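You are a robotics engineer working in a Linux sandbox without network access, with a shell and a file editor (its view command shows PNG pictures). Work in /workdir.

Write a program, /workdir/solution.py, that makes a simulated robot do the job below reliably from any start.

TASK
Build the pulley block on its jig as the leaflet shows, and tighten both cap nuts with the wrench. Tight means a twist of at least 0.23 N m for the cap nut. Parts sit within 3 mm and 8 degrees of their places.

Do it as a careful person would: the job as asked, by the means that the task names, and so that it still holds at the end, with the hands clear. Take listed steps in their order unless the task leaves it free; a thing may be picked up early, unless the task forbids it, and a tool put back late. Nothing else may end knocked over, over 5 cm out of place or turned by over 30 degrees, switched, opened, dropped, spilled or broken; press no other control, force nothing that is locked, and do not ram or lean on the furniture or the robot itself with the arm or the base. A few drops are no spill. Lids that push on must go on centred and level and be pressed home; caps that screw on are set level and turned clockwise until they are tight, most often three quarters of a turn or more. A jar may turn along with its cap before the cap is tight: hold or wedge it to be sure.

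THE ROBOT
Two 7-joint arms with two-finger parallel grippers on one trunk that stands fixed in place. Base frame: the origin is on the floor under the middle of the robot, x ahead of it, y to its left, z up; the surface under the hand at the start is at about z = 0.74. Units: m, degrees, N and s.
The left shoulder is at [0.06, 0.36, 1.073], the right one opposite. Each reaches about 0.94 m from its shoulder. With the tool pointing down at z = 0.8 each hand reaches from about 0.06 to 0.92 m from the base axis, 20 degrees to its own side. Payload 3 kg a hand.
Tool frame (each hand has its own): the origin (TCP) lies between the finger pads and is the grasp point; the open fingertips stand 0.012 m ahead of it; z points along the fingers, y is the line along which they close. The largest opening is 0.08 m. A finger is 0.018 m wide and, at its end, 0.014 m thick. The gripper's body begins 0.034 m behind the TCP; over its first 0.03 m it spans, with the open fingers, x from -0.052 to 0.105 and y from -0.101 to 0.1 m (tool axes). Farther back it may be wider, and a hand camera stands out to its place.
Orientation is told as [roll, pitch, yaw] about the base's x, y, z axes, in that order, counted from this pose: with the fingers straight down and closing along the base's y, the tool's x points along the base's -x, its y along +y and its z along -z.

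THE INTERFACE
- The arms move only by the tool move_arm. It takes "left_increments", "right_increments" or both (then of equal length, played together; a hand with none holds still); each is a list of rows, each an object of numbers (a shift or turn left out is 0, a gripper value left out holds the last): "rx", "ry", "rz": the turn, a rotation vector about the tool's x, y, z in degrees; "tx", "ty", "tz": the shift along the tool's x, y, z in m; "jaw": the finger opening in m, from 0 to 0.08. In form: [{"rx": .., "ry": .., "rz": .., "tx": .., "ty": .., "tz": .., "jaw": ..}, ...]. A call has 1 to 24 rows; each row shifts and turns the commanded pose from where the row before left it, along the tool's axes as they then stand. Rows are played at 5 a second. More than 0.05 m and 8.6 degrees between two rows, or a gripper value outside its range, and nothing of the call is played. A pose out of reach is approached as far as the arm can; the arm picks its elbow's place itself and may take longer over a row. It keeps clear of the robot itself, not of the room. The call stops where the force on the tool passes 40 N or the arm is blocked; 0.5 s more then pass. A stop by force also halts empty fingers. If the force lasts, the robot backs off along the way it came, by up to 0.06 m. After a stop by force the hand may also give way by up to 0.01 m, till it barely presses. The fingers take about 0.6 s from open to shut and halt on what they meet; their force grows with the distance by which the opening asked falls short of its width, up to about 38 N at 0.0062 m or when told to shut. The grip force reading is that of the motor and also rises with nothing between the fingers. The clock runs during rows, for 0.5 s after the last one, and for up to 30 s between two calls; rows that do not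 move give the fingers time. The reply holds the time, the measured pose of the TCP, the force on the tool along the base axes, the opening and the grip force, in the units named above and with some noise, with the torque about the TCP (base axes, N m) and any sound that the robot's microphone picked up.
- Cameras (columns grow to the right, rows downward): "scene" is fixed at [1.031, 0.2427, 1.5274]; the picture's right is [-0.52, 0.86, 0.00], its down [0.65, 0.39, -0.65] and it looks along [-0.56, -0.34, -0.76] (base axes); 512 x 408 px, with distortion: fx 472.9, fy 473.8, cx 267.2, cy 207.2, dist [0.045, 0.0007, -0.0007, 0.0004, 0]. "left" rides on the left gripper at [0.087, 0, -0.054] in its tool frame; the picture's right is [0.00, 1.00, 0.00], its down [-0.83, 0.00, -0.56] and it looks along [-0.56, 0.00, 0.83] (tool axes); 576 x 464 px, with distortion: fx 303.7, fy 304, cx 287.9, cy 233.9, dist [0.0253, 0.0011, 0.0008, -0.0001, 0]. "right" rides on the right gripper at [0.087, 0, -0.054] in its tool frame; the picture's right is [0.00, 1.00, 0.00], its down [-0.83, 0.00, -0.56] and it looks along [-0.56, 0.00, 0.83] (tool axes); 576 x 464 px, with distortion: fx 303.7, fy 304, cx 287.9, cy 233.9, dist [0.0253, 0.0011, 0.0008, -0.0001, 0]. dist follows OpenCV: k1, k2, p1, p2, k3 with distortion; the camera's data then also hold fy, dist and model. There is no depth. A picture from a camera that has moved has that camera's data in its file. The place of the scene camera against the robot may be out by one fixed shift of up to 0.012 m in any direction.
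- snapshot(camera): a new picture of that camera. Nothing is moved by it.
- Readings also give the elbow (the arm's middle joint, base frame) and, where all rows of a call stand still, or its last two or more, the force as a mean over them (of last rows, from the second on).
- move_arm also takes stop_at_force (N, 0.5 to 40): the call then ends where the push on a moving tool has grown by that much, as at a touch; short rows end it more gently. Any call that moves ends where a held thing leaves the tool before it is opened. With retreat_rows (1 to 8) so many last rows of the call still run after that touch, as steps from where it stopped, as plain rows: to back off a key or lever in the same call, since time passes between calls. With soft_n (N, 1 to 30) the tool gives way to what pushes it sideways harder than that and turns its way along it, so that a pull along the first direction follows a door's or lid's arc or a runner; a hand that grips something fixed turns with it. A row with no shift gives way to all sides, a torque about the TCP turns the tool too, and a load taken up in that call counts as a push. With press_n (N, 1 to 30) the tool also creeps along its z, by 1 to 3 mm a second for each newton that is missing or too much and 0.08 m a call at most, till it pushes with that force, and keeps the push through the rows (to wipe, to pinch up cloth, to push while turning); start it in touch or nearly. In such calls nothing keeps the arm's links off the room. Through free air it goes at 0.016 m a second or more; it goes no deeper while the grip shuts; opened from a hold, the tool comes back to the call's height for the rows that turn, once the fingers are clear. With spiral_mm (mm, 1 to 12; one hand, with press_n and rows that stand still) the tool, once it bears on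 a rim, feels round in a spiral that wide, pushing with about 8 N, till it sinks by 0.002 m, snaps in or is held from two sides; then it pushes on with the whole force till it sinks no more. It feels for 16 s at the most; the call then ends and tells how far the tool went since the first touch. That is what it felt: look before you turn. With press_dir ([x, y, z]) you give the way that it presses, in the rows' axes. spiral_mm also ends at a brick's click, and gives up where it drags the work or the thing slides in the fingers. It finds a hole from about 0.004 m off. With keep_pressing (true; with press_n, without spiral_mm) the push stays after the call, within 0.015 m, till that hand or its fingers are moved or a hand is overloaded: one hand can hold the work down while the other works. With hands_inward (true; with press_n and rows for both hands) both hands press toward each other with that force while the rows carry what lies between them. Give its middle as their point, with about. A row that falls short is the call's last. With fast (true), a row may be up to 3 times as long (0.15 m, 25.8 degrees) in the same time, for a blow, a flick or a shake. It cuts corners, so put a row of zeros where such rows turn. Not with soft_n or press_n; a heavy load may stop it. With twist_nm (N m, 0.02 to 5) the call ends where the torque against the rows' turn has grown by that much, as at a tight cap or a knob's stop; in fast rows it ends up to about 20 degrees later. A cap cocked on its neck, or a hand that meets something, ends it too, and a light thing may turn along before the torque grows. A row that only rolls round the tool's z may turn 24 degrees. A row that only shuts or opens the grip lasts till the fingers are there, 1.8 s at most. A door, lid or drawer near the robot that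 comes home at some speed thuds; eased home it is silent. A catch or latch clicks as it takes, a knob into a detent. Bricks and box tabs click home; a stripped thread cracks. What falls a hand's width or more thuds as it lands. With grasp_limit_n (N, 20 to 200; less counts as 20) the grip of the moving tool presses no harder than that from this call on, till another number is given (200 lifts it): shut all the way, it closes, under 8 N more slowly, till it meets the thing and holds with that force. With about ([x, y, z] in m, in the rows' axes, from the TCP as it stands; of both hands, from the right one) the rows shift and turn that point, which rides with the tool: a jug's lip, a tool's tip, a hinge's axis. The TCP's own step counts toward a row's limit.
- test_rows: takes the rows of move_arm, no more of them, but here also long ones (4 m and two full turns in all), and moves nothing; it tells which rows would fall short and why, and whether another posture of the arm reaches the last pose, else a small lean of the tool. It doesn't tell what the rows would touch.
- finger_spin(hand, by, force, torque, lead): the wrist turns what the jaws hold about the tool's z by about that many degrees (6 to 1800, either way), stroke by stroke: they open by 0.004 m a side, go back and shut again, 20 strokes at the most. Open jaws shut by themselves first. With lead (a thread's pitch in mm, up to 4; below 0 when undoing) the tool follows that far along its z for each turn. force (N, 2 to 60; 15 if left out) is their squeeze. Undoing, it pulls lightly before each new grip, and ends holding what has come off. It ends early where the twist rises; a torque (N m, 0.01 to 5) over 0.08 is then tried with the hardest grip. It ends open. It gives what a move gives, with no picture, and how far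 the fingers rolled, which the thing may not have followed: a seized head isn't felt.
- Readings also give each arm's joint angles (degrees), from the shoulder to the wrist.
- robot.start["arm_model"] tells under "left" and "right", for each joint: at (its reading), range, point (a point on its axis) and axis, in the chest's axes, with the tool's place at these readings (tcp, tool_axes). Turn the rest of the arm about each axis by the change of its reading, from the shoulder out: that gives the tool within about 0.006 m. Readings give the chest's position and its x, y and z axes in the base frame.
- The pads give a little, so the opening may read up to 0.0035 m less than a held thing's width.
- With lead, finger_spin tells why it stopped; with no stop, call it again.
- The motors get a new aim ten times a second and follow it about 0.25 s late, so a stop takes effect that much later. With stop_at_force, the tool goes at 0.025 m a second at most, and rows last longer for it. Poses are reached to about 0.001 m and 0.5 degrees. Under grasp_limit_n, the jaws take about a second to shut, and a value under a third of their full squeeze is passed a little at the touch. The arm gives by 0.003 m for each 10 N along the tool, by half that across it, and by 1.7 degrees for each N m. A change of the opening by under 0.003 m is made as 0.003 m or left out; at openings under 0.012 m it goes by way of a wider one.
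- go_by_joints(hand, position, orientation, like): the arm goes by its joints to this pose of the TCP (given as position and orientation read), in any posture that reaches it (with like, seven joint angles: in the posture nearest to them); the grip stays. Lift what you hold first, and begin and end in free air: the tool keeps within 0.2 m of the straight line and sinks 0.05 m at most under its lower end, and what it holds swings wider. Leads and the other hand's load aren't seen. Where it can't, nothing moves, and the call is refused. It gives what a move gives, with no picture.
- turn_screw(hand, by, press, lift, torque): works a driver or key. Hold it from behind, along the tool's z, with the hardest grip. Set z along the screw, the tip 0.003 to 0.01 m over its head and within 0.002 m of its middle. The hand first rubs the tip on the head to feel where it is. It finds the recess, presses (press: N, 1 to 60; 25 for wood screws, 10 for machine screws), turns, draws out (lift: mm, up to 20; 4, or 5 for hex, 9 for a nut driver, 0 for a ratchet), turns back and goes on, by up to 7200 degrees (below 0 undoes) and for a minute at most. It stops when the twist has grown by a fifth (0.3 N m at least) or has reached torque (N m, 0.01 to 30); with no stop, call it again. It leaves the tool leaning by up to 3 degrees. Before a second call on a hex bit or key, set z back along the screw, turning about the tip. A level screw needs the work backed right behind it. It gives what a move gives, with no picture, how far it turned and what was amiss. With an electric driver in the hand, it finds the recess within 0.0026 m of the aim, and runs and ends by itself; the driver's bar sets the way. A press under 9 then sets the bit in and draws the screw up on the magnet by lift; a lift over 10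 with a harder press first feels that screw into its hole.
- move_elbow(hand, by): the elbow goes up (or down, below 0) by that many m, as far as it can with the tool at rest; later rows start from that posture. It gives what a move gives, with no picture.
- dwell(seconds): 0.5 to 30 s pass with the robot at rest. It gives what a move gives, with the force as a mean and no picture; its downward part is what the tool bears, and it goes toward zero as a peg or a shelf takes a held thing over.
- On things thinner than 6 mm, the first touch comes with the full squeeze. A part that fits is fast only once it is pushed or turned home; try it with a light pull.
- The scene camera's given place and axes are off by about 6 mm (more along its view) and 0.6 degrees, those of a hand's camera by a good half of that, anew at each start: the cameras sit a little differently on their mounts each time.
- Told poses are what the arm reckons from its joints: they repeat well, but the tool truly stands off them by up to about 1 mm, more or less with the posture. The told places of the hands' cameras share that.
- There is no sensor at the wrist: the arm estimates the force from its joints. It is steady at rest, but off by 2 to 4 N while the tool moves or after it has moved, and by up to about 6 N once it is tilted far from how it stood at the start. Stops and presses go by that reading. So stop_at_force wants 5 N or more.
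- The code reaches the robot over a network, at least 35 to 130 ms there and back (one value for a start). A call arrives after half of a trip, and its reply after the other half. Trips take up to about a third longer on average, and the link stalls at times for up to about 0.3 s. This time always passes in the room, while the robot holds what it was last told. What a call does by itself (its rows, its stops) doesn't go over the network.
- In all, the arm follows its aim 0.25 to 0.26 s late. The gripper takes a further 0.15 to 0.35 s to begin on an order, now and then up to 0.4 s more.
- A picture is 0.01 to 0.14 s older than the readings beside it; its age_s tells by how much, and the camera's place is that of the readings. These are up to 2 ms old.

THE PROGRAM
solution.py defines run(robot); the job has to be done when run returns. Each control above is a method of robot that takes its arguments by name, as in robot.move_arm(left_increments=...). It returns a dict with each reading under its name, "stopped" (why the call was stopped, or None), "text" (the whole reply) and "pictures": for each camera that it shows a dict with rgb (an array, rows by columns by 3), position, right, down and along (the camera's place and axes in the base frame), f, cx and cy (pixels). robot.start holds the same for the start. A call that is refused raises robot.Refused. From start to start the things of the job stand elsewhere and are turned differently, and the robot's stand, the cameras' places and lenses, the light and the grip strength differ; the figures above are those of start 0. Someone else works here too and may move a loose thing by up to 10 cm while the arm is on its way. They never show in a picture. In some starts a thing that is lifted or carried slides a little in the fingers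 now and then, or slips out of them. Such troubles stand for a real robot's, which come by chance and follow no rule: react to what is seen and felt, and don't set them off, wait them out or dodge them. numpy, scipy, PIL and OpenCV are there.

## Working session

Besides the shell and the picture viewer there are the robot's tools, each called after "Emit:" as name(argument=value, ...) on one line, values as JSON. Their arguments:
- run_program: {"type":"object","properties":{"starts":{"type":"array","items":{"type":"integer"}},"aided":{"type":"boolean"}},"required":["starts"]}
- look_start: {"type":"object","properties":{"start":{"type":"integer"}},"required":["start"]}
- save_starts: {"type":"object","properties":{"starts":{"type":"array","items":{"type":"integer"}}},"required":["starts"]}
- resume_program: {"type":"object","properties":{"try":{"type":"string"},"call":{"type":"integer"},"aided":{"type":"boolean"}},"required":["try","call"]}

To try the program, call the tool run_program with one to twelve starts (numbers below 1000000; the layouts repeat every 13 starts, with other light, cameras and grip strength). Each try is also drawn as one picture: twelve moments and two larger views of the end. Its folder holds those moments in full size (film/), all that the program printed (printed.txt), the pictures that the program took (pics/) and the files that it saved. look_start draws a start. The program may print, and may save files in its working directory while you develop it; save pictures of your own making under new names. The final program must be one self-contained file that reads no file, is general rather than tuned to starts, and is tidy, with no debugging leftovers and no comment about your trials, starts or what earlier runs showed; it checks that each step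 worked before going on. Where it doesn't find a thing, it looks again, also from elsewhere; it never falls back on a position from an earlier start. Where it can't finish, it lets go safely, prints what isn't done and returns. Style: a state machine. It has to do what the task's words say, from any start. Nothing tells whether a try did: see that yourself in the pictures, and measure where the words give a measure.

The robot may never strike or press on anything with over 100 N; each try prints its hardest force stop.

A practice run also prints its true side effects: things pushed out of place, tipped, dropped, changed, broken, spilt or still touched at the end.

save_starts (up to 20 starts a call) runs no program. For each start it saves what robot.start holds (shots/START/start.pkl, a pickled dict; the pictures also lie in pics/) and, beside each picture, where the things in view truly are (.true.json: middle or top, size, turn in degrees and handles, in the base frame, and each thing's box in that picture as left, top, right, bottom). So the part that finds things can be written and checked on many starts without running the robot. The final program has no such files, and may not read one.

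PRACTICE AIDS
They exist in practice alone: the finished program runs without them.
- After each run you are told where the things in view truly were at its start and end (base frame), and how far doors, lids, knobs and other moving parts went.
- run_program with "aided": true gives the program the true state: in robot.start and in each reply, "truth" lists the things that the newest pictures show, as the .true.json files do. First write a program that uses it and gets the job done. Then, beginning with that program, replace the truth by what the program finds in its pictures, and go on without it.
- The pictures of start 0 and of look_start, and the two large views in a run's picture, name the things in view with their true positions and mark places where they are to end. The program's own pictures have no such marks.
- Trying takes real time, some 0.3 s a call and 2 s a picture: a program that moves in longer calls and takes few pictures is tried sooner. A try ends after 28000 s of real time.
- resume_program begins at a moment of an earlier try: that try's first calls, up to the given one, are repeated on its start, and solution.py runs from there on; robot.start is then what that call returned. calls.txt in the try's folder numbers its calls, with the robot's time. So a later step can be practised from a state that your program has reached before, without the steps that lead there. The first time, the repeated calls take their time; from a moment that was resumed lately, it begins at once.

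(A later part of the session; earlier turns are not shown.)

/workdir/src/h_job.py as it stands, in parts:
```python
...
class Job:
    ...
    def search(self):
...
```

```bash
cd /workdir; cat src/c_vision.py src/b_shapes.py
```

```text
# ---------------------------------------------------------------------------
# Pictures, and fitting shapes to their edges
# ---------------------------------------------------------------------------

SIGHT_STEPS = 0.7 * MM * 1.22 ** np.arange(27)


class View:
    """A picture and the pose of its camera."""

    def __init__(self, picture, camera, tool=None, opening=None, wood=None):
        self.rgb = np.asarray(picture["rgb"], np.float32)
        self.smooth = cv2.GaussianBlur(self.rgb, (0, 0), 0.8)
        self.size = np.array(self.rgb.shape[1::-1])
        self.focal = np.array([picture["f"], picture.get("fy", picture["f"])], float)
        self.centre = np.array([picture["cx"], picture["cy"]], float)
        self.lens = np.array(picture.get("dist", np.zeros(5)), float)
        self.camera, self.tool, self.opening = camera, tool, opening
        self.wood = wood    # the hue of the table in this camera, if it is known

    def pixels(self, points):
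        """Where points that are given in the camera's frame show."""
        flat = np.clip(points[..., :2] / np.maximum(points[..., 2:], 1e-3), -3, 3)
        x, y = flat[..., 0], flat[..., 1]
        k1, k2, p1, p2, k3 = self.lens
        r2 = x * x + y * y
        gain = 1 + r2 * (k1 + r2 * (k2 + r2 * k3))
        bent = np.stack([x * gain + 2 * p1 * x * y + p2 * (r2 + 2 * x * x),
                         y * gain + 2 * p2 * x * y + p1 * (r2 + 2 * y * y)], -1)
        return bent * self.focal + self.centre

    def project(self, points):
        return self.pixels(apply(inverse(self.camera), points))

    def inside(self, pixels, border=3):
        return np.all((pixels > border) & (pixels < self.size - 1 - border), axis=-1)

    def fingers(self):
        return [] if self.tool is None else fingers_at(self.tool, self.opening)

    @cached_property
    def contrast(self):
        """For each pixel, how the colour changes: the terms xx, xy, yy."""
        dx, dy = (cv2.Sobel(self.smooth, -1, *order) / 8 for order in ((1, 0), (0, 1)))
        return np.dstack([np.sum(a * b, -1) for a, b in ((dx, dx), (dx, dy), (dy, dy))])

    @cached_property
    def grain(self):
        """The change of colour per pixel that noise and wood grain make."""
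        return float(np.sqrt(np.median(self.contrast[..., 0] + self.contrast[..., 2]))) + 0.3

    @property
    def tones(self):
        """For each pixel its hue (red and blue against green) and its lightness."""
        logs = np.log(self.smooth + 10)
        return np.dstack([logs[..., 0] - logs[..., 1], logs[..., 2] - logs[..., 1], logs.mean(-1)])

    @cached_property
    def colours(self):
        """For each class of colour, how surely each pixel is of it; the wood is the reference."""
        tones, hue = self.tones, wood_hue([self]) if self.wood is None else self.wood
        unlike = np.linalg.norm(tones[..., :2] - hue, axis=-1)
        woody = unlike <= max(0.14, unlike.min())
        red, blue, light = np.moveaxis(tones - np.median(tones[woody], axis=0), -1, 0)
        wood = ramp(np.hypot(red, blue), 0.24, 0.12)
        plain = cv2.erode(np.float32(wood > 0.1), np.ones((3, 3)))
        near, far = (light - cv2.GaussianBlur(light * plain, (0, 0), blur)
                     / (cv2.GaussianBlur(plain, (0, 0), blur) + 0.01) for blur in (7, 20))
        grey = ramp(blue - red, 0.13, 0.3) * ramp(blue - red, 1.1, 0.8)
        return {"wood": wood * ramp(far, -0.85, -0.55),
                "light wood": plain * ramp(near, 0.05, 0.2),
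                "grey": grey,
                "pale": grey * ramp(far, -0.45, -0.2),
                "dark": ramp(blue - red, 0.05, 0.2) * ramp(far, -0.1, -0.4),
                "yellow": ramp(-blue, 0.1, 0.3) * ramp(red, 0.6, 0.45),
                "red": ramp(red, 0.35, 0.55)}

    def silhouette(self, bodies, grow=2):
        """A mask of where these bodies (shape, pose) show."""
        mask = np.zeros(self.rgb.shape[:2], np.uint8)
        for shape, pose in bodies:
            for corners in shape.corners:
                outline = cv2.convexHull(self.project(apply(pose, corners)).astype(np.int32))
                cv2.fillConvexPoly(mask, outline, 1)
        return cv2.dilate(mask, np.ones((2 * grow + 1,) * 2, np.uint8)) > 0


def wood_hue(views):
    """The hue of the table, from wide views: most of what is warmer than grey is its wood."""
    tones = np.vstack([view.tones[::4, ::4].reshape(-1, 3) for view in views])
    hues = tones[tones[:, 2] >= np.percentile(tones[:, 2], 25), :2]
    warmth = hues[:, 0] - hues[:, 1]
    return np.median(hues[warmth >= min(np.percentile(warmth, 3) + 0.23, warmth.max())], axis=0)


def ramp(values, zero, one):
    return np.clip((values - zero) / (one - zero), 0, 1).astype(np.float32)


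def sample(image, pixels):
    count = pixels.size // 2
    rows = np.resize(pixels.astype(np.float32), (count // 1000 + 1, 1000, 2))
    values = cv2.remap(image, rows, None, cv2.INTER_LINEAR, borderMode=cv2.BORDER_REPLICATE)
    return values.reshape(-1, *image.shape[2:])[:count].reshape(pixels.shape[:-1] + image.shape[2:])


def hidden(points, eye, bodies, depth=0.3 * MM):
    """Which points have one of the bodies (shape, pose) between them and the eye."""
    sight = points[:, None] + unit(eye - points)[:, None] * SIGHT_STEPS[:, None]
    covered = np.zeros(len(points), bool)
    for shape, pose in bodies:
        covered |= (shape.distance(apply(inverse(pose), sight), 2 * MM) < -depth).any(1)
    return covered


def visible_edges(view, shape, pose, screens=()):
    """Edge points in sight (shape's frame), their pixels and their normals in the picture."""
    eye = view.camera[:3, 3]
    points, ways = shape.edges(apply(inverse(pose), eye))
    placed = apply(pose, points)
    pixels = view.project(placed)
    runs = view.project(apply(pose, points + ways * MM)) - pixels
    keep = view.inside(pixels) & (np.linalg.norm(runs, axis=1) > 0.1)
    keep[keep] = ~hidden(placed[keep], eye, [(shape, pose)])
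    keep[keep] = ~hidden(placed[keep], eye, screens, depth=0.0)
    return points[keep], pixels[keep], unit(runs[keep, ::-1] * [1, -1])


def scan(view, shape, poses, screens=()):
    """How well the shape's edges lie on the picture's, at each of some similar poses."""
    points, _, normals = visible_edges(view, shape, poses[len(poses) // 2], screens)
    if len(points) < 8:
        return np.zeros(len(poses))
    skip = len(points) // 120 + 1
    points, (x, y) = np.float32(points[::skip]), np.float32(normals[::skip].T)
    scores = []
    for some in np.array_split(np.float32(inverse(view.camera) @ poses), len(poses) // 3000 + 1):
        xx, xy, yy = np.moveaxis(sample(view.contrast, view.pixels(apply(some, points))), -1, 0)
        across = np.maximum(xx * x * x + 2 * xy * x * y + yy * y * y, 0)
        excess = np.maximum(np.sqrt(across) - np.sqrt(np.maximum(xx + yy - across, 0)), 0)
        scores.append(np.mean(excess / (excess + 2 * view.grain), axis=1))
    return np.concatenate(scores)


def nearest_edges(view, pixels, normals, span):
    """For each pixel: how far along its normal the picture has an edge, and how clear that is."""
    steps = np.arange(-span - 1.5, span + 1.6, 0.5)
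    lines = pixels[:, None] + normals[:, None] * steps[:, None]
    beside = normals[:, None, ::-1] * [1.2, -1.2]
    colours = sum(sample(view.smooth, lines + k * beside) for k in (-1, 0, 1)) / 3
    change = np.linalg.norm(colours[:, 2:] - colours[:, :-2], axis=-1)
    before, middle, after = change[:, :-2], change[:, 1:-1], change[:, 2:]
    clear = middle ** 2 / (middle ** 2 + (3 * view.grain) ** 2)
    merit = np.sqrt(middle) * clear * np.exp(-0.5 * (steps[2:-2] / (0.6 * span)) ** 2)
    merit *= (middle >= before) & (middle >= after)
    best = np.arange(len(pixels)), merit.argmax(1)
    bend = np.maximum(2 * middle[best] - before[best] - after[best], 1e-6)
    offsets = steps[2:-2][best[1]] + np.clip(0.25 * (after[best] - before[best]) / bend, -0.5, 0.5)
    return offsets, clear[best] * (merit[best] > 0)


def fit(arrange, spread, spans=(6, 4, 3, 2, 2)):
    """Finds the parameters with which shapes lie on the edges of pictures.

    arrange(parameters) lists (view, camera, shape, pose, screens); spread tells how far each
    parameter may be from zero. Returns the parameters and the share of edges that were found.
    """
    spread = np.asarray(spread, float)
    free = np.flatnonzero(spread)
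    values, share = np.zeros(len(spread)), 0.0
    for span in spans:
        found = []
        for view, camera, shape, pose, screens in arrange(values):
            view.camera = camera
            points, pixels, normals = visible_edges(view, shape, pose, screens)
            offsets, clear = (nearest_edges(view, pixels, normals, span) if len(points)
                              else np.zeros((2, 0)))
            found.append((points, normals, np.sum(pixels * normals, 1) + offsets, clear))
        clear = np.concatenate([entry[3] for entry in found])
        if len(clear) < 8:
            return values, 0.0

        def misses(trial):
            return np.concatenate([
                np.sum(view.pixels(apply(inverse(camera) @ pose, points)) * normals, 1) - aims
                for (view, camera, _, pose, _), (points, normals, aims, _)
                in zip(arrange(trial), found)])

        miss = misses(values)
        slopes = np.stack([(misses(values + 0.01 * row) - miss) / 0.01
                           for row in np.diag(spread)[free]], 1)
        step = np.zeros(len(free))
        for width in (span, span / 2, span / 3, span / 3):
            weights = clear / (1 + ((miss + slopes @ step) / width) ** 2) ** 2
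            step = -np.linalg.solve(slopes.T * weights @ slopes + np.eye(len(free)),
                                    slopes.T @ (weights * miss) + values[free] / spread[free])
        values[free] += step * spread[free]
        share = float(np.mean(clear * np.exp(-0.5 * (miss + slopes @ step) ** 2)))
    return values, share


def locate(views, shape, pose, search, spread, axes=np.eye(3), screens=(), liking=0.0, pivot=None):
    """Finds a shape near a pose: first on a grid that reaches as far as `search`, then finely.

    Both `search` and `spread` are a shift and a turn in these axes, about the pivot or else the
    shape's middle; `liking` favours the given pose. Returns the pose and the share of edges found.
    """
    middle = np.mean(shape.bounds, axis=0)
    frame = pose_of(axes, apply(pose, middle) if pivot is None else pivot)
    rest = inverse(frame) @ pose
    screens = [[*view.fingers(), *screens] for view in views]
    if np.any(search):
        gap = 2 * min(np.linalg.norm(view.camera[:3, 3] - frame[:3, 3]) / view.focal[0]
                      for view in views)
        angle = min(np.degrees(1.3 * gap / np.linalg.norm(shape.hull - middle, axis=1).max()), 6)
        steps = grid_of(search, [gap] * 3 + [angle] * 3)
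        poses = frame @ steps_as_poses(steps)
        scores = sum(scan(view, shape, poses @ rest, cover) for view, cover in zip(views, screens))
        scores = scores * (1 - liking * np.linalg.norm(steps / np.add(search, 1e-9), axis=1))
        frame = poses[np.argmax(scores)]
    step, share = fit(lambda step: [(view, view.camera, shape, nudged(frame, step) @ rest, cover)
                                    for view, cover in zip(views, screens)], spread, (4, 3, 2, 2))
    return nudged(frame, step) @ rest, share


# ---------------------------------------------------------------------------
# The shapes of the things (mm). A part's origin is the middle of its underside.
# ---------------------------------------------------------------------------

TABLE = 0.74
STUD_SPAN = 36 * MM
STUD_TOP = 79.3 * MM
RAIL_HEIGHT = 10 * MM
LEAFLET_SLOPE, LEAFLET_TOP = 1.72, 0.27
BOARD_TOP = 0.41        # the height of the board at the back of the bench
ALONG_X = pose_of(np.array([[0, 0, 1], [1, 0, 0], [0, 1, 0]]))     # outline in y and z
ALONG_Y = pose_of(np.array([[1, 0, 0], [0, 0, -1], [0, 1, 0]]))    # outline in x and z


def ring(diameter, hole, low, high, **options):
    return Prism(circle(diameter), low, high, [circle(hole)], **options)


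def hexagon(across_flats):
    return circle(across_flats / np.cos(np.pi / 6), count=6)


def wrench_shape():
    along = np.array([12, 25, 40, 60, 110, 140, 165])
    half = np.array([18.5, 16, 16.2, 16.2, 17.8, 20, 26]) / 2
    handle = np.vstack([np.c_[along, -half], np.c_[along, half][::-1]])
    slot = [[16.8, -8.6], [-3, -8.6], [-7.1, 0], [-3, 8.6], [16.8, 8.6]]
    head = Prism(np.vstack([arc(19.4, 50, 310), slot]), -3, 2.5, shows="top")
    socket = arc(9.65, 0, 360, count=13)
    return Shape(Prism(circle(26.15), -5.1, 6, [socket[:-1]], shows="top", spacing=1),
                 Lines(np.c_[socket, np.full(13, -5.1)], np.c_[arc(13.9, 45, 315), np.full(24, 4.9)]),
                 Prism(handle, -2.6, 1, shows="top"),
                 Placed(head, shift(182.2 * MM, 0.5 * MM) @ turn(z=15.4)))


JIG = Shape(
    Prism(rectangle(-84, 84, -44, 44), 0, 8.2, shows="top", spacing=4),
    Prism(stadium(129.7, 58), 8.2, 23.5, shows="top", spacing=3),
    *[Prism(rectangle(x - 22, x + 22, -43.6, -32.4), 0, 8.5, shows="top", spacing=3)
      for x in (-36, 36)],
    *[Prism(circle(9.8, (x, 0)), 23.5, 78, shows="sides") for x in (-36, 36)],
    *[Prism(circle(7.9, (x, 0)), 78, 79.1, shows="top", spacing=1) for x in (-36, 36)])
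BOLTS = Shape(*[Prism(outline + (x, y), 8, top, shows="top") for x in (-72.2, 72.2) for y in (-32, 32)
                for outline, top in ((circle(17.7), 8.7), (hexagon(10.5), 14.6))])
LEAFLET = Shape(Placed(Prism(rectangle(-210, 210, 0, 300), -3, 0, shows="top", spacing=6),
                       shift(z=6 * MM) @ turn(x=59.7)))
LEAFLET_FOOT = Shape(Prism(rectangle(-210, 210, 0, 30), 0, 6))
SLEEVE = Shape(ring(17.8, 11.5, 0, 36.4, spacing=1))
SHEAVE = Shape(ring(56.2, 18.5, 13.9, 16.4, shows="top"), ring(46, 18.5, 0, 14, shows=""),
               Prism(circle(56.2), 0, 2.5, shows="top"))
DISC = Shape(ring(55.8, 20.1, 0, 3, shows="top"))
COLLAR = Shape(ring(21.9, 11.6, 0.5, 11.1, spacing=1))
HOOK = Shape(ring(27.2, 11.3, 0, 13, spacing=1.5),
             Tube(np.vstack([[[12, 0], [33, 0]], arc(20.8, 132.5, -117.5, (60.3, -2.1))]), 6.5, 12))
PLATE = Shape(Prism(stadium(130.2, 58.2), 0, 4, [circle(10.7, (x, 0)) for x in (-36, 36)],
                    shows="top"))
NUT = Shape(Prism(hexagon(17), 0, 16.2, [circle(10.3)], spacing=1),
            Prism(circle(16.4), 16.2, 18, shows="top", spacing=1),
            Prism(circle(10.6), 18, 21.4, shows="top", spacing=1))
WRENCH = wrench_shape()

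BITE = 5 * MM           # how far ahead of the TCP the pads take hold
FINGER = Shape(Placed(Prism([[0, 10], [0, -6], [4, -7], [12, -36], [28, -36], [25, -24],
                             [14.5, -4], [14.5, 10]], -9, 9), ALONG_X))
FINGER_BULK = Placed(Prism([[0, 12], [0, -34], [27, -34], [26, -24], [14.5, -4], [14.5, 12]], -9, 9),
                     ALONG_X).hull(4 * MM)
HAND_BULK = np.vstack([
    Placed(Prism([[-21, -34], [21, -34], [21, -35], [-21, -35]], -94, 94), ALONG_Y).hull(8 * MM),
    Placed(Prism([[-26, -43], [26, -43], [31, -105], [-31, -105]], -102, 102), ALONG_Y).hull(0.02),
    Placed(Prism([[-53, -37], [-26, -37], [-26, -85], [-53, -85]], -16, 16), ALONG_Y).hull(9 * MM),
    Placed(Prism([[28, -84], [70, -51], [89, -38], [109, -69], [90, -84]], -18, 18),
           ALONG_Y).hull(9 * MM),
    Prism(circle(120), -290, -105).hull(0.04)])


def fingers_at(tool, opening):
    return [(FINGER, tool @ turn(z=side) @ shift(y=opening / 2)) for side in (0, 180)]


def hand_points(*openings):
    """Points on the outside of the hand, with its fingers at each of these openings."""
    return np.vstack([HAND_BULK] + [(FINGER_BULK + [0, opening / 2, 0]) * [1, side, 1]
                                    for opening in openings for side in (-1, 1)])


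def finger_marks(opening):
    """The edges of the pads that the hand's own camera sees."""
    lines = np.array([[[8.6, 9.63, -4], [8.6, 9.63, 7]], [[9.07, 1, 9.69], [9.07, 8.5, 9.69]],
                      [[-6, 8.28, -5.28], [6, 8.28, -5.28]], [[-8.85, 1, -5.1], [-8.85, 7, -5.1]],
                      [[8.7, 14.43, -3], [8.7, 14.43, 7]]]) + [0, opening / 2 / MM, 0]
    return Shape(Lines(*lines, *(lines * [1, -1, 1])))


# ---------------------------------------------------------------------------
# The kinds of part
# ---------------------------------------------------------------------------

def on_side(radius, length):
    return shift(z=radius * MM) @ turn(y=90) @ shift(z=-length / 2 * MM) @ turn(z=90)


def twins(step, height=None):
    """The turns about the z axis by steps and, given a part's height, the same upside down."""
    flips = [EYE] if height is None else [EYE, shift(z=height * MM) @ turn(x=180)]
    return np.array([flip @ turn(z=yaw) for flip in flips for yaw in range(0, 360, step)])


@dataclass(frozen=True, eq=False)
class Grip:
    frame: np.ndarray   # in the part's frame: where the pads bear; they close along its y axis
    width: float
    cost: float
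    firm: bool          # a grip that is not firm serves only for moving the part about the table
    play: float = 9 * MM    # by how much the fingers open wider than that
    give: float = 4 * MM    # by how much they may shut beyond it
    slack: float = 5.5 * MM     # how much higher they still hold well

    @property
    def opening(self):
        return self.width + self.play


def grips(width, places, yaws, cost=0.0, firm=True, **more):
    return tuple(Grip(shift(x * MM, 0, z * MM) @ turn(z=yaw), width * MM, cost, firm, **more)
                 for x, z in places for yaw in yaws)


@dataclass(frozen=True, eq=False)
class Kind:
    name: str
    shape: Shape
    colour: str
    level: float        # the height at which it shows best on a map
    far_share: float    # the share of its edges that a survey's pictures show at the least
    share: float        # the same for pictures from close by
    period: float       # the turn about its z axis that brings it onto itself; 0 if it is round
    twins: np.ndarray   # the ways in which it may be put on its stud
    grips: tuple
    rests: tuple = (EYE,)       # the ways in which it comes to rest on the table
    rises: tuple = ()           # how much higher it may lie, on rails or rests
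    play: tuple = (0.3 * MM, 0.3, 0.3)      # how far it may be off these: in height, roll and pitch

    @cached_property
    def centre(self):
        return np.mean(self.shape.bounds, axis=0)

    @cached_property
    def reach(self):
        """How far it extends from its middle."""
        return np.linalg.norm(self.shape.hull - self.centre, axis=1).max()

    @cached_property
    def centred_rests(self):
        """The rests, each with the part's middle over the origin."""
        return np.array([shift(*-apply(rest, self.centre)[:2]) @ rest for rest in self.rests])

    def shows_yaw(self, pose):
        return self.period > 0 or 45 < tilt_of(pose) < 135


ALL_ROUND = range(0, 360, 15)
HANDLE = {"play": 14 * MM, "slack": 1.5 * MM}
plate = Kind("cheek plate", PLATE, "yellow", 8 * MM, 0.55, 0.55, 180, twins(180),
             grips(58, [(0, 2)], (0, 180)) + grips(58, [(-22, 2), (22, 2)], (0, 180), 1, False),
             rises=(5 * MM, 10 * MM), play=(3 * MM, 4, 2))
wrench = Kind("wrench", WRENCH, "grey", 15 * MM, 0.42, 0.4, 360, twins(60),
              grips(17.5, [(72, 0)], [0], **HANDLE) + grips(17.5, [(60, 0)], [0], 1, **HANDLE)
              + grips(17.5, [(72, 0), (92, 0), (112, 0)], (0, 180), 0.3, False, **HANDLE),
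              (shift(z=5.2 * MM),), rises=(12 * MM,), play=(1.5 * MM, 1, 2))
hook = Kind("hook", HOOK, "red", 8 * MM, 0.42, 0.42, 360, twins(360, 13),
            grips(27, [(0, 6.5)], (0, 180)) + grips(27, [(0, 6.5)], (-30, 30, 150, 210), 1),
            (EYE, shift(z=13 * MM) @ turn(x=180)))
sheave = Kind("sheave", SHEAVE, "pale", 15 * MM, 0.62, 0.6, 0, twins(15),
              grips(56, [(0, 11)], ALL_ROUND))
disc = Kind("disc", DISC, "grey", 8 * MM, 0.55, 0.5, 0, twins(15), grips(56, [(0, 1.5)], ALL_ROUND),
            rises=(5 * MM, 10 * MM), play=(3 * MM, 4, 4))
sleeve = Kind("sleeve", SLEEVE, "yellow", 15 * MM, 0.54, 0.48, 0, twins(15, 36.4),
              grips(18, [(0, 25), (0, 11.4)], ALL_ROUND), (EYE, on_side(8.9, 36.4)))
collar = Kind("collar", COLLAR, "dark", 8 * MM, 0.55, 0.47, 0, twins(15, 11.6),
              grips(22, [(0, 5.8)], ALL_ROUND) + grips(22, [(0, 9.5)], ALL_ROUND, 1.5),
              (EYE, on_side(10.9, 11.6)))
nut = Kind("cap nut", NUT, "pale", 15 * MM, 0.25, 0.32, 60, twins(15),
           grips(17, [(0, 10)], range(0, 360, 60)) + grips(19, [(0, 10)], range(30, 360, 60), 1)
           + tuple(Grip(turn(z=yaw) @ shift(aside * MM, 0, 10.7 * MM) @ turn(x=side), 21.5 * MM,
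                        2 + aside / 10, False)
                   for yaw, aside in ((0, 0), (0, 6), (180, 6)) for side in (-90, 90)),
           (on_side(8.5, 21), EYE))
KINDS = plate, wrench, hook, sheave, disc, sleeve, collar, nut      # the plainest to see come first


@dataclass(eq=False)
class Part:
    kind: Kind
    pose: np.ndarray
    fallen: bool = False    # whether it may lie askew, or on top of something

    @property
    def body(self):
        return self.kind.shape, self.pose

    @property
    def middle(self):
        return apply(self.pose, self.kind.centre)
```

```bash
cd /workdir; cat dev/hook.py dev/res.py dev/x1.py dev/x3.py dev/st.py dev/sv.py dev/sub.py; ls runs 2>/dev/null | tail -5; ls
```

```text
# ---- dev hook ----
import pickle as _pk, time as _tm, traceback as _tb
_log = open('log.txt', 'w'); _jlog = open('joints.txt', 'w'); _n = [0]; _tag = ['']; _calls = [0]; _job = [None]; _truth = [None]; _t = [0]
def LOG(*a):
    with np.printoptions(precision=2, suppress=True, linewidth=200):
        print(*[round(float(x), 2) if isinstance(x, (float, np.floating)) else x for x in a], file=_log, flush=True)
def P6(T):
    return None if T is None else '(%.1f %.1f %.1f y%.1f t%.1f)' % (*(T[:3, 3] * 1000 - [0, 0, 740]), heading(T[:, 0]), tilt_of(T))
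def D6(a, b): return step_between(a, b) * [1e3, 1e3, 1e3, 1, 1, 1]
_View_init = View.__init__
def _vinit(self, picture, camera, tool=None, opening=None, wood=None):
    _View_init(self, picture, camera, tool, opening, wood); self.n = _n[0]
    p = {k: v for k, v in picture.items() if k != 'rgb'}
    p['png'] = cv2.imencode('.png', np.asarray(picture['rgb']))[1]
    j = _job[0]
    _pk.dump(dict(pic=p, camera=camera, tool=tool, opening=opening, wood=wood, tag=_tag[0], truth=_truth[0], hold=j.hold, part=j.part and (j.part.kind.name, j.part.pose),
                  jig=j.bench and j.bench.jig, mounted=j.bench and [(q.kind.name, q.pose) for q in j.bench.mounted], loose=j.bench and [(q.kind.name, q.pose) for q in j.bench.loose]), open('v%03d.pkl' % _n[0], 'wb')); _n[0] += 1
View.__init__ = _vinit
class _Robot:
    def __init__(s, r): s._r = r
    def __getattr__(s, k):
        f = getattr(s._r, k)
        if k in ('start', 'Refused'): return f
        def g(**kw):
            r = f(**kw); _calls[0] += 1; _t[0] = r.get('time_s', _t[0])
            if k == 'snapshot': _truth[0] = r.get('truth')
            else: print(_calls[0], k, *[r.get(h + x) for h in ('left', 'right') for x in ('_position', '_orientation', '_joint angles', '_elbow')], file=_jlog, flush=True)
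            odd = [l for l in r['text'].split('\n') if l and not l.startswith(('left_', 'right_', 'chest', 'time_s', 'hardest press', 'stops so', 'left joints', 'right joints', 'picture'))]
            if odd and k != 'snapshot': LOG('      !', _calls[0], k, [a for a in kw if 'incr' not in a][:1], ' | '.join(odd).split('; the commanded')[0].replace('the force on the tool changed by as much as was asked', 'touch')[:230])
            return r
        return g
def _true(kind, p):
    c = [t for t in _truth[0] or [] if kind.name.split()[-1] in t['name']]
    if not c: return ''
    t = min(c, key=lambda t: np.linalg.norm(np.array(t['centre']) - p))
    return 'true%s y%s t%s' % (np.round((np.array(t['centre']) - p) * 1e3).astype(int).tolist(), t.get('yaw'), t.get('tilt'))
def _wrap(name, say):
    f = globals()[name]
    def g(*a, **k):
        r = f(*a, **k); say(r, *a, **k); return r
    globals()[name] = g
_wrap('calibrate', lambda r, v, j: LOG('   cal', D6(CAMERA_MOUNT, r[0]), P6(r[1]), r[2]))
_wrap('find_in_hand', lambda r, v, kind, hold, *a: LOG('   hand v%d' % v.n, D6(EYE, inverse(r[0]) @ hold @ EYE)[3:], 'mid', (apply(inverse(r[0]), kind.centre) - apply(inverse(hold), kind.centre)) * 1e3, 'sh', r[1], 'w', v.opening * 1e3, _true(kind, apply(v.tool @ inverse(r[0]), kind.centre))))
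_wrap('find_pivoted', lambda r, v, kind, hold, *a: LOG('   pivot v%d' % v.n, D6(EYE, inverse(r[0]) @ hold @ EYE)[3:], 'mid', (apply(inverse(r[0]), kind.centre) - apply(inverse(hold), kind.centre)) * 1e3, 'sh', r[1], 'w', v.opening * 1e3, _true(kind, apply(v.tool @ inverse(r[0]), kind.centre))))
Job.see_hold.__defaults__ = Job.see_hold.__defaults__[:-1] + (find_in_hand,)
_wrap('find_on_stud', lambda r, v, kind, seat, *a: LOG('   stud v%d' % v[-1].n, D6(seat, r[0]), 'sh', r[1], _true(kind, apply(r[0], kind.centre))))
_wrap('sightings', lambda r, m, kind, *a: _tag[0] == 'inspect' and LOG('   seen v%d' % m.views[-1].n, [(P6(p.pose), _true(kind, p.middle)) for p in r]))
_wrap('find_fallen', lambda r, v, kind, *a: LOG('   fallen v%d' % v[-1].n, r and (P6(r.pose), _true(kind, r.middle))))
_wrap('refine', lambda r, v, kind, pose, *a: _tag[0] in ('pick', 'put_back') and LOG('   refine v%d' % v[-1].n, (r[0][:3, 3] - pose[:3, 3]) * 1e3, D6(pose, r[0])[3:], 'sh', r[1], _true(kind, apply(r[0], kind.centre))))
_wrap('find_through_ring', lambda r, v, pose, w: LOG('   through v%d' % v.n, D6(pose, r), P6(r), _true(nut, apply(r, nut.centre))))
_rh = Job.ring_height
def _r(self):
    r = _rh(self); LOG('   ring', r * 1e3, P6(self.arm.tool @ inverse(self.hold)), np.array(self.arm.read('wrist_force')), np.array(self.arm.read('ft_torque')), _true(nut, self.seat(self.steps[0])[:3, 3])); return r
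Job.ring_height = _r
_feel = Arm.feel
def _f(self, *a):
    r = _feel(self, *a); LOG('   feel short', r * 1e3, P6(self.tool), np.array(self.read('wrist_force'))); return r
Arm.feel = _f
def _state(name):
    f = getattr(Job, name)
    def g(self):
        _tag[0] = name; _job[0] = self; t = _tm.process_time()
        if name not in ('choose', 'plan', 'carry'): LOG(name.upper(), self.part.kind.name if self.part else '', 'call', _calls[0], 't%d' % _t[0], 'v%d' % _n[0])
        if name == 'choose' and self.bench and self.hold is None and self.steps:
            b = self.bench
            _pk.dump(dict(jig=b.jig, leaflet=b.leaflet, top=b.top, ground=b.ground, light=b.rails, parts=[(p.kind.name, p.pose) for p in b.loose], mounted=[(p.kind.name, p.pose) for p in b.mounted],
                          arms=[(a.side, a.mount, a.jig) for a in self.arms], woods=[a.wood for a in self.arms], fixed=b.fixed, fallen=[p.fallen for p in b.loose], arm=self.arm.side, steps=len(self.steps), nuts={k: b.mounted.index(v) for k, v in self.nuts.items()}, home=self.wrench_home), open('c%04d.pkl' % _calls[0], 'wb'))
        try: r = f(self)
        except Exception as e:
            LOG('   EXC', repr(e), '' if isinstance(e, Hindered) else _tb.format_exc()); raise
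        if name == 'plan' and self.inspected: LOG('   plan', self.way and (self.way.arm.side, P6(self.way.tool), round(self.way.cost, 1), self.way.firm), 'clearing' * self.clearing)
        if name == 'survey': LOG('   loose', [(p.kind.name[-4:], *np.round(p.middle[:2] * 1e3).astype(int).tolist()) for p in self.bench.loose])
        if _tm.process_time() - t > 25: LOG('   cpu', _tm.process_time() - t, 'MB', __import__('resource').getrusage(0).ru_maxrss // 1024)
        return r
    setattr(Job, name, g)
for _s in State: _state(_s.name.lower())
def run(robot):
    Job(_Robot(robot)).run()


import glob as _glob
_KN = {k.name: k for k in KINDS}
def restore(robot, run, c, v=None):
    """A Job as it was at the CHOOSE at call c; with v, holding what view v holds."""
    d = _glob.glob('/workdir/runs/%s*' % run)[0]; s = _pk.load(open(d + '/c%04d.pkl' % c, 'rb'))
    st = robot.start
    if 'arm_model' not in st: st['arm_model'] = _pk.load(open('/workdir/shots/0/start.pkl', 'rb'))['arm_model']
    j = Job(_Robot(robot)); _job[0] = j
    b = j.bench = Bench(s['jig'], s['leaflet']); b.fixed = s['ground']; b.top, b.ground, b.rails = s['top'], s['ground'], s['light']
    b.bare=b.top&(cv2.blur(b.rails,(3,3))<0.3); b.loose = [Part(_KN[n], p) for n, p in s['parts']]; b.mounted = [Part(_KN[n], p) for n, p in s['mounted']]
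    for a, (side, mount, jig) in zip(j.arms, s['arms']):
        a.mount, a.jig = mount, jig
        if side == s['arm']: j.arm = a
    for a, w in zip(j.arms, s.get('woods', [])): a.wood = w
    for p, f in zip(b.loose, s.get('fallen', [])): p.fallen = f
    b.fixed = s.get('fixed', b.fixed)
    j.steps = list(STEPS[len(STEPS) - s['steps']:]); j.nuts = {k: b.mounted[i] for k, i in s['nuts'].items()}; j.wrench_home = s['home']; j.surveys = 1
    if v is not None:
        w = _pk.load(open(d + '/v%03d.pkl' % v, 'rb')); kind = _KN[w['part'][0]]
        j.arm = min(j.arms, key=lambda a: -np.linalg.norm(a.tool[:3, 3] - a.home[:3, 3])); b.move_jig(j.arm.jig)
        j.part = min((p for p in b.loose if p.kind is kind), key=lambda p: apart(p.pose, w['part'][1])); b.loose.remove(j.part); j.part.pose = w['part'][1]
        j.hold = w['hold']; j.way = Pick(j.arm, j.part.pose @ j.hold, kind.grips[0], True, 0)
        if kind is wrench and j.wrench_home is None: j.wrench_home = j.part.pose
    return j
def run(robot):
    j = restore(robot, '039_start55', 379)
    j.steps = j.steps[:1]; j.missing = lambda: []
    j.state=State.CHOOSE; j.run()


_R = np.random.default_rng(); _dropped = set()
def _dropping(name):
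    f = getattr(Job, name)
    def g(self):
        if self.steps[0].text in _dropped or len(self.steps) < 3: return f(self)
        _dropped.add(self.steps[0].text)
        rel = self.bench.relief(); pts = np.vstack([hand_points(self.arm.opening, self.way.grip.opening), apply(inverse(self.hold), self.part.kind.shape.hull)])
        for _ in range(50):
            loc = np.array([_R.normal(0, 0.05), _R.uniform(0.035, 0.1), 0]); pose = self.end.pose.copy()
            pose[:3, 3] += apply(self.bench.jig, loc) - apply(pose, self.part.kind.centre); tool = pose @ self.hold
            tool[2, 3] += rel.lift(tool[None], pts, roomy=True)[0] + 8 * MM
            if np.isfinite(awkwardness(self.arm, tool[None], rel, 0.05)[0]): break
        LOG('LETGO', self.part.kind.name, loc * 1e3, P6(tool))
        self.travel(tool); self.arm.set_jaw(self.way.grip.opening)
        raise Hindered('let go for practice')
    setattr(Job, name, g)
_dropping('mount'); _dropping('fit')
_wrap('best_drag', lambda r, arms, part, bench: LOG('   drag', P6(part.pose), r and (r[0].side, P6(r[1]), r[2] * 1e3)))
exec(open('/workdir/dev/sv.py').read())
class Fake:
    class Refused(Exception): pass
    def __init__(s,n): s.start=pickle.load(open('/workdir/shots/%d/start.pkl'%(n%13),'rb'))
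def job(run,c):
    d=glob.glob('/workdir/runs/%s'%run)[0]; s=pickle.load(open(d+'/c%04d.pkl'%c,'rb'))
    j=Job(Fake(int(d.split('start')[-1])))
    b=j.bench=Bench(s['jig'],s['leaflet']); b.fixed=s['ground']; b.top,b.ground,b.rails=s['top'],s['ground'],s['light']
    b.bare=b.top&(cv2.blur(b.rails,(3,3))<0.3); b.loose=[Part(KN[n],p) for n,p in s['parts']]; b.mounted=[Part(KN[n],p) for n,p in s['mounted']]
    for a,(side,mount,jig) in zip(j.arms,s['arms']):
        a.mount,a.jig=mount,jig
        if side==s['arm']: j.arm=a
    for a, w in zip(j.arms, s.get('woods', [])): a.wood = w
    for p, f in zip(b.loose, s.get('fallen', [])): p.fallen = f
    b.fixed = s.get('fixed', b.fixed)
    j.steps=list(STEPS[len(STEPS)-s['steps']:]); j.nuts={k:b.mounted[i] for k,i in s['nuts'].items()}; j.wrench_home=s['home']; j.surveys=1
    return j
def bench_image(b,marks=(),scale=1):
    h=b.relief().tight-TABLE
    im=cv2.applyColorMap(np.uint8(np.clip(np.sqrt(h/0.1),0,1)*255),cv2.COLORMAP_TURBO)[:,:,::-1].copy()
    top=b.top.repeat(2,0).repeat(2,1); im[(h<=0)&top]=(120,90,50); im[(h<=0)&~top]=(0,0,0); im[(h<=0)&(b.rails.repeat(2,0).repeat(2,1)>0.3)]=(220,200,150)
    for p in marks: cv2.circle(im,tuple(np.rint((np.array(p)[:2]-AREA[0])/MM).astype(int).tolist()),2,(255,255,255),-1)
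    return cv2.resize(np.ascontiguousarray(im.transpose(1,0,2)[::-1,::-1]),None,fx=scale,fy=scale,interpolation=cv2.INTER_AREA)
exec(open('/workdir/dev/lib.py').read())
KN={k.name:k for k in KINDS}
def lv(run,n):
    f=glob.glob('/workdir/runs/%s*/v%03d.pkl'%(run,n))[0]; v=load_v(f); v.d=pickle.load(open(f,'rb')); return v
def runs_views(run):
    d=glob.glob('/workdir/runs/%s'%run)[0]; out=[]
    for f in sorted(glob.glob(d+'/v*.pkl')):
        try: w=pickle.load(open(f,'rb'))
        except Exception: continue
        out.append((int(f[-7:-4]),w['tag'],w['part'] and w['part'][0],w['hold'] is not None))
    return out
if __name__=='__main__' and sys.argv[0].endswith('sv.py'):
    run=sys.argv[1]; ims=[]
    for n in sys.argv[2:]:
        v=lv(run,int(n)); im=v.rgb.astype(np.uint8)[::-1,::-1].copy(); cv2.putText(im,n+' '+v.tag,(5,20),0,0.6,(0,255,0),2); ims.append(im)
    sheet(ims,W=576*min(3,len(ims)))
def sub(path, old, new):
    path='/workdir/src/'+{'a':'a_geometry','b':'b_shapes','c':'c_vision','d':'d_finding','e':'e_arm','f':'f_bench','g':'g_plan','h':'h_job'}[path]+'.py'
    s=open(path).read(); assert s.count(old)==1,(path,old,s.count(old)); open(path,'w').write(s.replace(old,new))
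def between(path, start, end, new):
    p='/workdir/src/'+{'a':'a_geometry','b':'b_shapes','c':'c_vision','d':'d_finding','e':'e_arm','f':'f_bench','g':'g_plan','h':'h_job'}[path]+'.py'
    s=open(p).read(); assert s.count(start)==1,(start,s.count(start)); i=s.index(start); j=s.index(end,i) if end else len(s); open(p,'w').write(s[:i]+new+s[j:])
046_start2005
047_start43
047_start45
047_start48
047_start50
__pycache__
dev
pics
runs
shots
solution.py
src
start0
```

```bash
cd /workdir; grep -h "left the tool" runs/*/log.txt | sed 's/^ *! [0-9]* //' | cut -c1-200 | sort | uniq -c | sort -rn | head -12; echo; grep -h "^   stud" runs/04[1-3]*/log.txt runs/039*/log.txt | python3 -c "
import sys,re,numpy as np
z=[]
for l in sys.stdin:
    m=re.search(r'\[(.*?)\] sh ([\d.]+)',l); v=[float(x) for x in m.group(1).split()]; z.append((v[2],float(m.group(2))))
z=np.array(z); print(len(z)); print(np.sort(z[:,0])[:15]); print(np.percentile(z[:,0],[5,25,50,75,95]))
"; cat dev/lib.py | head -40
```

```text
      5 move_arm [] stopped in row 5 (left hand): the held thing left the tool
      5 move_arm [] stopped in row 4 (left hand): the held thing left the tool
      5    EXC Hindered('stopped in row 5 (left hand): the held thing left the tool; the commanded pose is now the measured one') 
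      5    EXC Hindered('stopped in row 4 (left hand): the held thing left the tool; the commanded pose is now the measured one') 
      4 move_arm [] stopped in row 5 (right hand): the held thing left the tool
      4    EXC Hindered('stopped in row 5 (right hand): the held thing left the tool; the commanded pose is now the measured one') 
      3 move_arm [] stopped in row 4 (right hand): the held thing left the tool
      3 move_arm [] stopped in row 11 (left hand): the held thing left the tool
      3 move_arm [] stopped in row 10 (left hand): the held thing left the tool
      3    EXC Hindered('stopped in row 4 (right hand): the held thing left the tool; the commanded pose is now the measured one') 
      3    EXC Hindered('stopped in row 11 (left hand): the held thing left the tool; the commanded pose is now the measured one') 
      3    EXC Hindered('stopped in row 10 (left hand): the held thing left the tool; the commanded pose is now the measured one') 

234
[-1.02 -0.8  -0.76 -0.66 -0.63 -0.62 -0.61 -0.56 -0.52 -0.46 -0.44 -0.41
 -0.41 -0.41 -0.4 ]
[-0.41   -0.155   0.155   0.45    0.9275]
"""Loads the source parts for offline work."""
import glob, pickle, json, sys, time
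for _f in sorted(glob.glob('/workdir/src/[a-y]_*.py')):
    exec(compile(open(_f).read(), _f, 'exec'))
def read_tool(rd,h):
    return pose_of(Rotation.from_euler('xyz',rd[h+'_orientation'],degrees=True).as_matrix()@np.diag([-1.,1,-1]), rd[h+'_position'])
def overlay(view, bodies, f=3, box=None, screens=None, pad=25):
    px=[visible_edges(view,s,p,view.fingers() if screens is None else screens)[1] for s,p in bodies]
    allp=np.vstack(px)
    if box is None:
        if not len(allp): return np.zeros((10,10,3),np.uint8)
        lo=np.maximum(allp.min(0)-pad,0).astype(int); hi=np.minimum(allp.max(0)+pad,view.size).astype(int)
    else: lo,hi=np.array(box[:2]),np.array(box[2:])
    im=cv2.resize(view.rgb[lo[1]:hi[1],lo[0]:hi[0]].astype(np.uint8),None,fx=f,fy=f,interpolation=cv2.INTER_CUBIC)
    cols=[(0,255,0),(0,255,255),(255,0,255),(255,255,255),(60,120,255)]
    for k,p in enumerate(px):
        for q in p: cv2.circle(im,tuple(np.round(((q-lo+0.5)*f-0.5)*16).astype(int).tolist()),int(16*(1.0 if f>=2 else 0.6)),cols[k%5],-1,cv2.LINE_AA,4)
    return im[::-1,::-1]
def sheet(ims, path='/tmp/b.png', W=1700):
    rows=[];cur=[];w=0
    for im in ims:
        im=im[:,:W]
        if w+im.shape[1]>W: rows.append(cur);cur=[];w=0
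        cur.append(im);w+=im.shape[1]
    rows.append(cur); out=[]
    for r in rows:
        h=max(i.shape[0] for i in r); o=np.zeros((h,W,3),np.uint8);x=0
        for i in r: o[:i.shape[0],x:x+i.shape[1]]=i; x+=i.shape[1]
        out.append(o)
    cv2.imwrite(path,np.vstack(out)[:,:,::-1])
NOMINAL = pose_of(np.column_stack([[0,1,0],[-0.82708,0,-0.56208],[-0.56208,0,0.82708]]), (0.0875,0,-0.054))
def load_run4(mount):
    import re
    V=[]
    for l in open('/workdir/runs/004_start0/printed.txt'):
        m=re.match(r'v(\d+) \S+ (\[.*?\]) (\[.*?\])',l)
        if m:
            p=pickle.load(open('/workdir/runs/004_start0/v%02d.pkl'%int(m[1]),'rb'))['pic']
            tool=pose_of(told_camera(p)[:3,:3]@NOMINAL[:3,:3].T, eval(m[2]))
            V.append(View(p,tool@mount,tool,0.08))
```

```bash
cd /workdir; grep -n "" runs/047_start48/log.txt | sed -n '/MOUNT disc/,+45p' | cut -c1-210 | tail -75
```

```text
78:MOUNT disc call 213 t569 v71
79:   hand v71 [ 0.05  0.   -0.01] mid [-0.12  0.03  0.12] sh 0.68 w 54.4 true[0, 1, 1] y91.0 t0
80:      ! 221 move_arm ['stop_at_force'] stopped in row 9 (right hand): the held thing left the tool
81:   feel short 20.88 (676.4 -131.2 76.2 y-45.2 t179.9) [-0.4  1.   1.1]
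82:      ! 222 move_arm ['press_n'] the right tool went since the first touch: [0.0, 0.0, 0.0] | stopped in row 3 (right hand): it sank and bears again, or is held from two sides
83:      ! 223 move_arm ['stop_at_force'] stopped in row 3 (right hand): touch
84:   feel short 21.18 (676.1 -131.2 76.5 y-45.1 t180.0) [0.1 0.9 0.9]
85:      ! 224 move_arm [] stopped in row 5 (right hand): the force on the tool passed its limit at 53 N (the readings are from after the stop)
86:MOUNT disc call 224 t593 v72
87:      ! 225 move_arm [] stopped in row 3 (right hand): the force on the tool passed its limit at 59 N (the readings are from after the stop)
88:   EXC Hindered('stopped in row 3 (right hand): the force on the tool passed its limit at 59 N (the readings are from after the stop); the commanded pose is now the measured one') 
89:RECOVER disc call 225 t594 v72
90:SEARCH  call 227 t598 v72
91:   fallen v75 ('(665.7 -264.5 34.3 y-108.4 t99.8)', 'true[10, 133, 8] y99.0 t0')
92:INSPECT disc call 236 t619 v76
93:   seen v78 []
94:   fallen v78 ('(668.5 -272.1 26.3 y29.0 t83.2)', 'true[8, 141, 15] y99.0 t0')
95:   plan None 
96:DRAG disc call 243 t651 v79
97:   drag (668.5 -272.1 26.3 y29.0 t83.2) ('right', '(675.1 -270.2 54.5 y-84.5 t142.5)', array([10.26, 28.19,  0.  ]))
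98:   feel short 1.44 (674.7 -269.8 51.9 y-84.1 t142.6) [ 0.8  2.9 -0.8]
99:SEARCH  call 247 t684 v79
100:   fallen v82 ('(646.3 -270.6 42.2 y-179.4 t86.8)', 'true[30, 142, 0] y99.0 t0')
101:INSPECT disc call 256 t703 v83
102:   seen v85 []
103:   fallen v85 ('(647.7 -275.7 33.4 y33.3 t79.2)', 'true[28, 144, 8] y99.0 t0')
104:   plan None 
105:DRAG disc call 263 t735 v86
106:   drag (647.7 -275.7 33.4 y33.3 t79.2) ('right', '(657.6 -271.2 53.1 y-75.7 t135.0)', array([10.26, 28.19,  0.  ]))
107:   feel short 1.14 (657.6 -270.9 50.2 y-75.6 t135.3) [ 1.2  2.4 -1.1]
108:SEARCH  call 267 t765 v86
109:   fallen v89 ('(645.7 -287.2 52.1 y129.8 t74.9)', 'true[30, 156, -11] y99.0 t0')
110:INSPECT disc call 276 t784 v90
111:   seen v92 []
112:   fallen v92 ('(650.5 -282.1 52.7 y53.9 t76.0)', 'true[26, 151, -11] y99.0 t0')
113:   plan ('right', '(650.3 -277.1 61.2 y-86.6 t135.0)', np.float64(6.0), np.True_) 
114:PICK disc call 283 t815 v93
115:   refine v93 [-0.35  1.91  1.56] [-0.27  0.66  0.18] sh 0.53 true[26, 149, -13] y99.0 t0
116:   feel short -0.35 (650.2 -277.2 60.3 y-86.4 t134.9) [ 1.6  2.8 -1.9]
117:   EXC Hindered('the disc did not come up') 
118:RECOVER disc call 287 t834 v94
119:SURVEY  call 289 t838 v94
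120:   loose [('late', 339, -55), ('ench', 384, -191), ('hook', 490, -88), ('eave', 817, -94), ('llar', 727, 79), ('llar', 811, 39), (' nut', 603, 27), (' nut', 321, -128)]
121:   cpu 55.01 MB 517
122:SEARCH  call 305 t867 v102
123:   fallen v105 ('(736.1 -273.3 45.4 y-2.5 t91.5)', 'true[-60, 142, -3] y99.0 t0')
```

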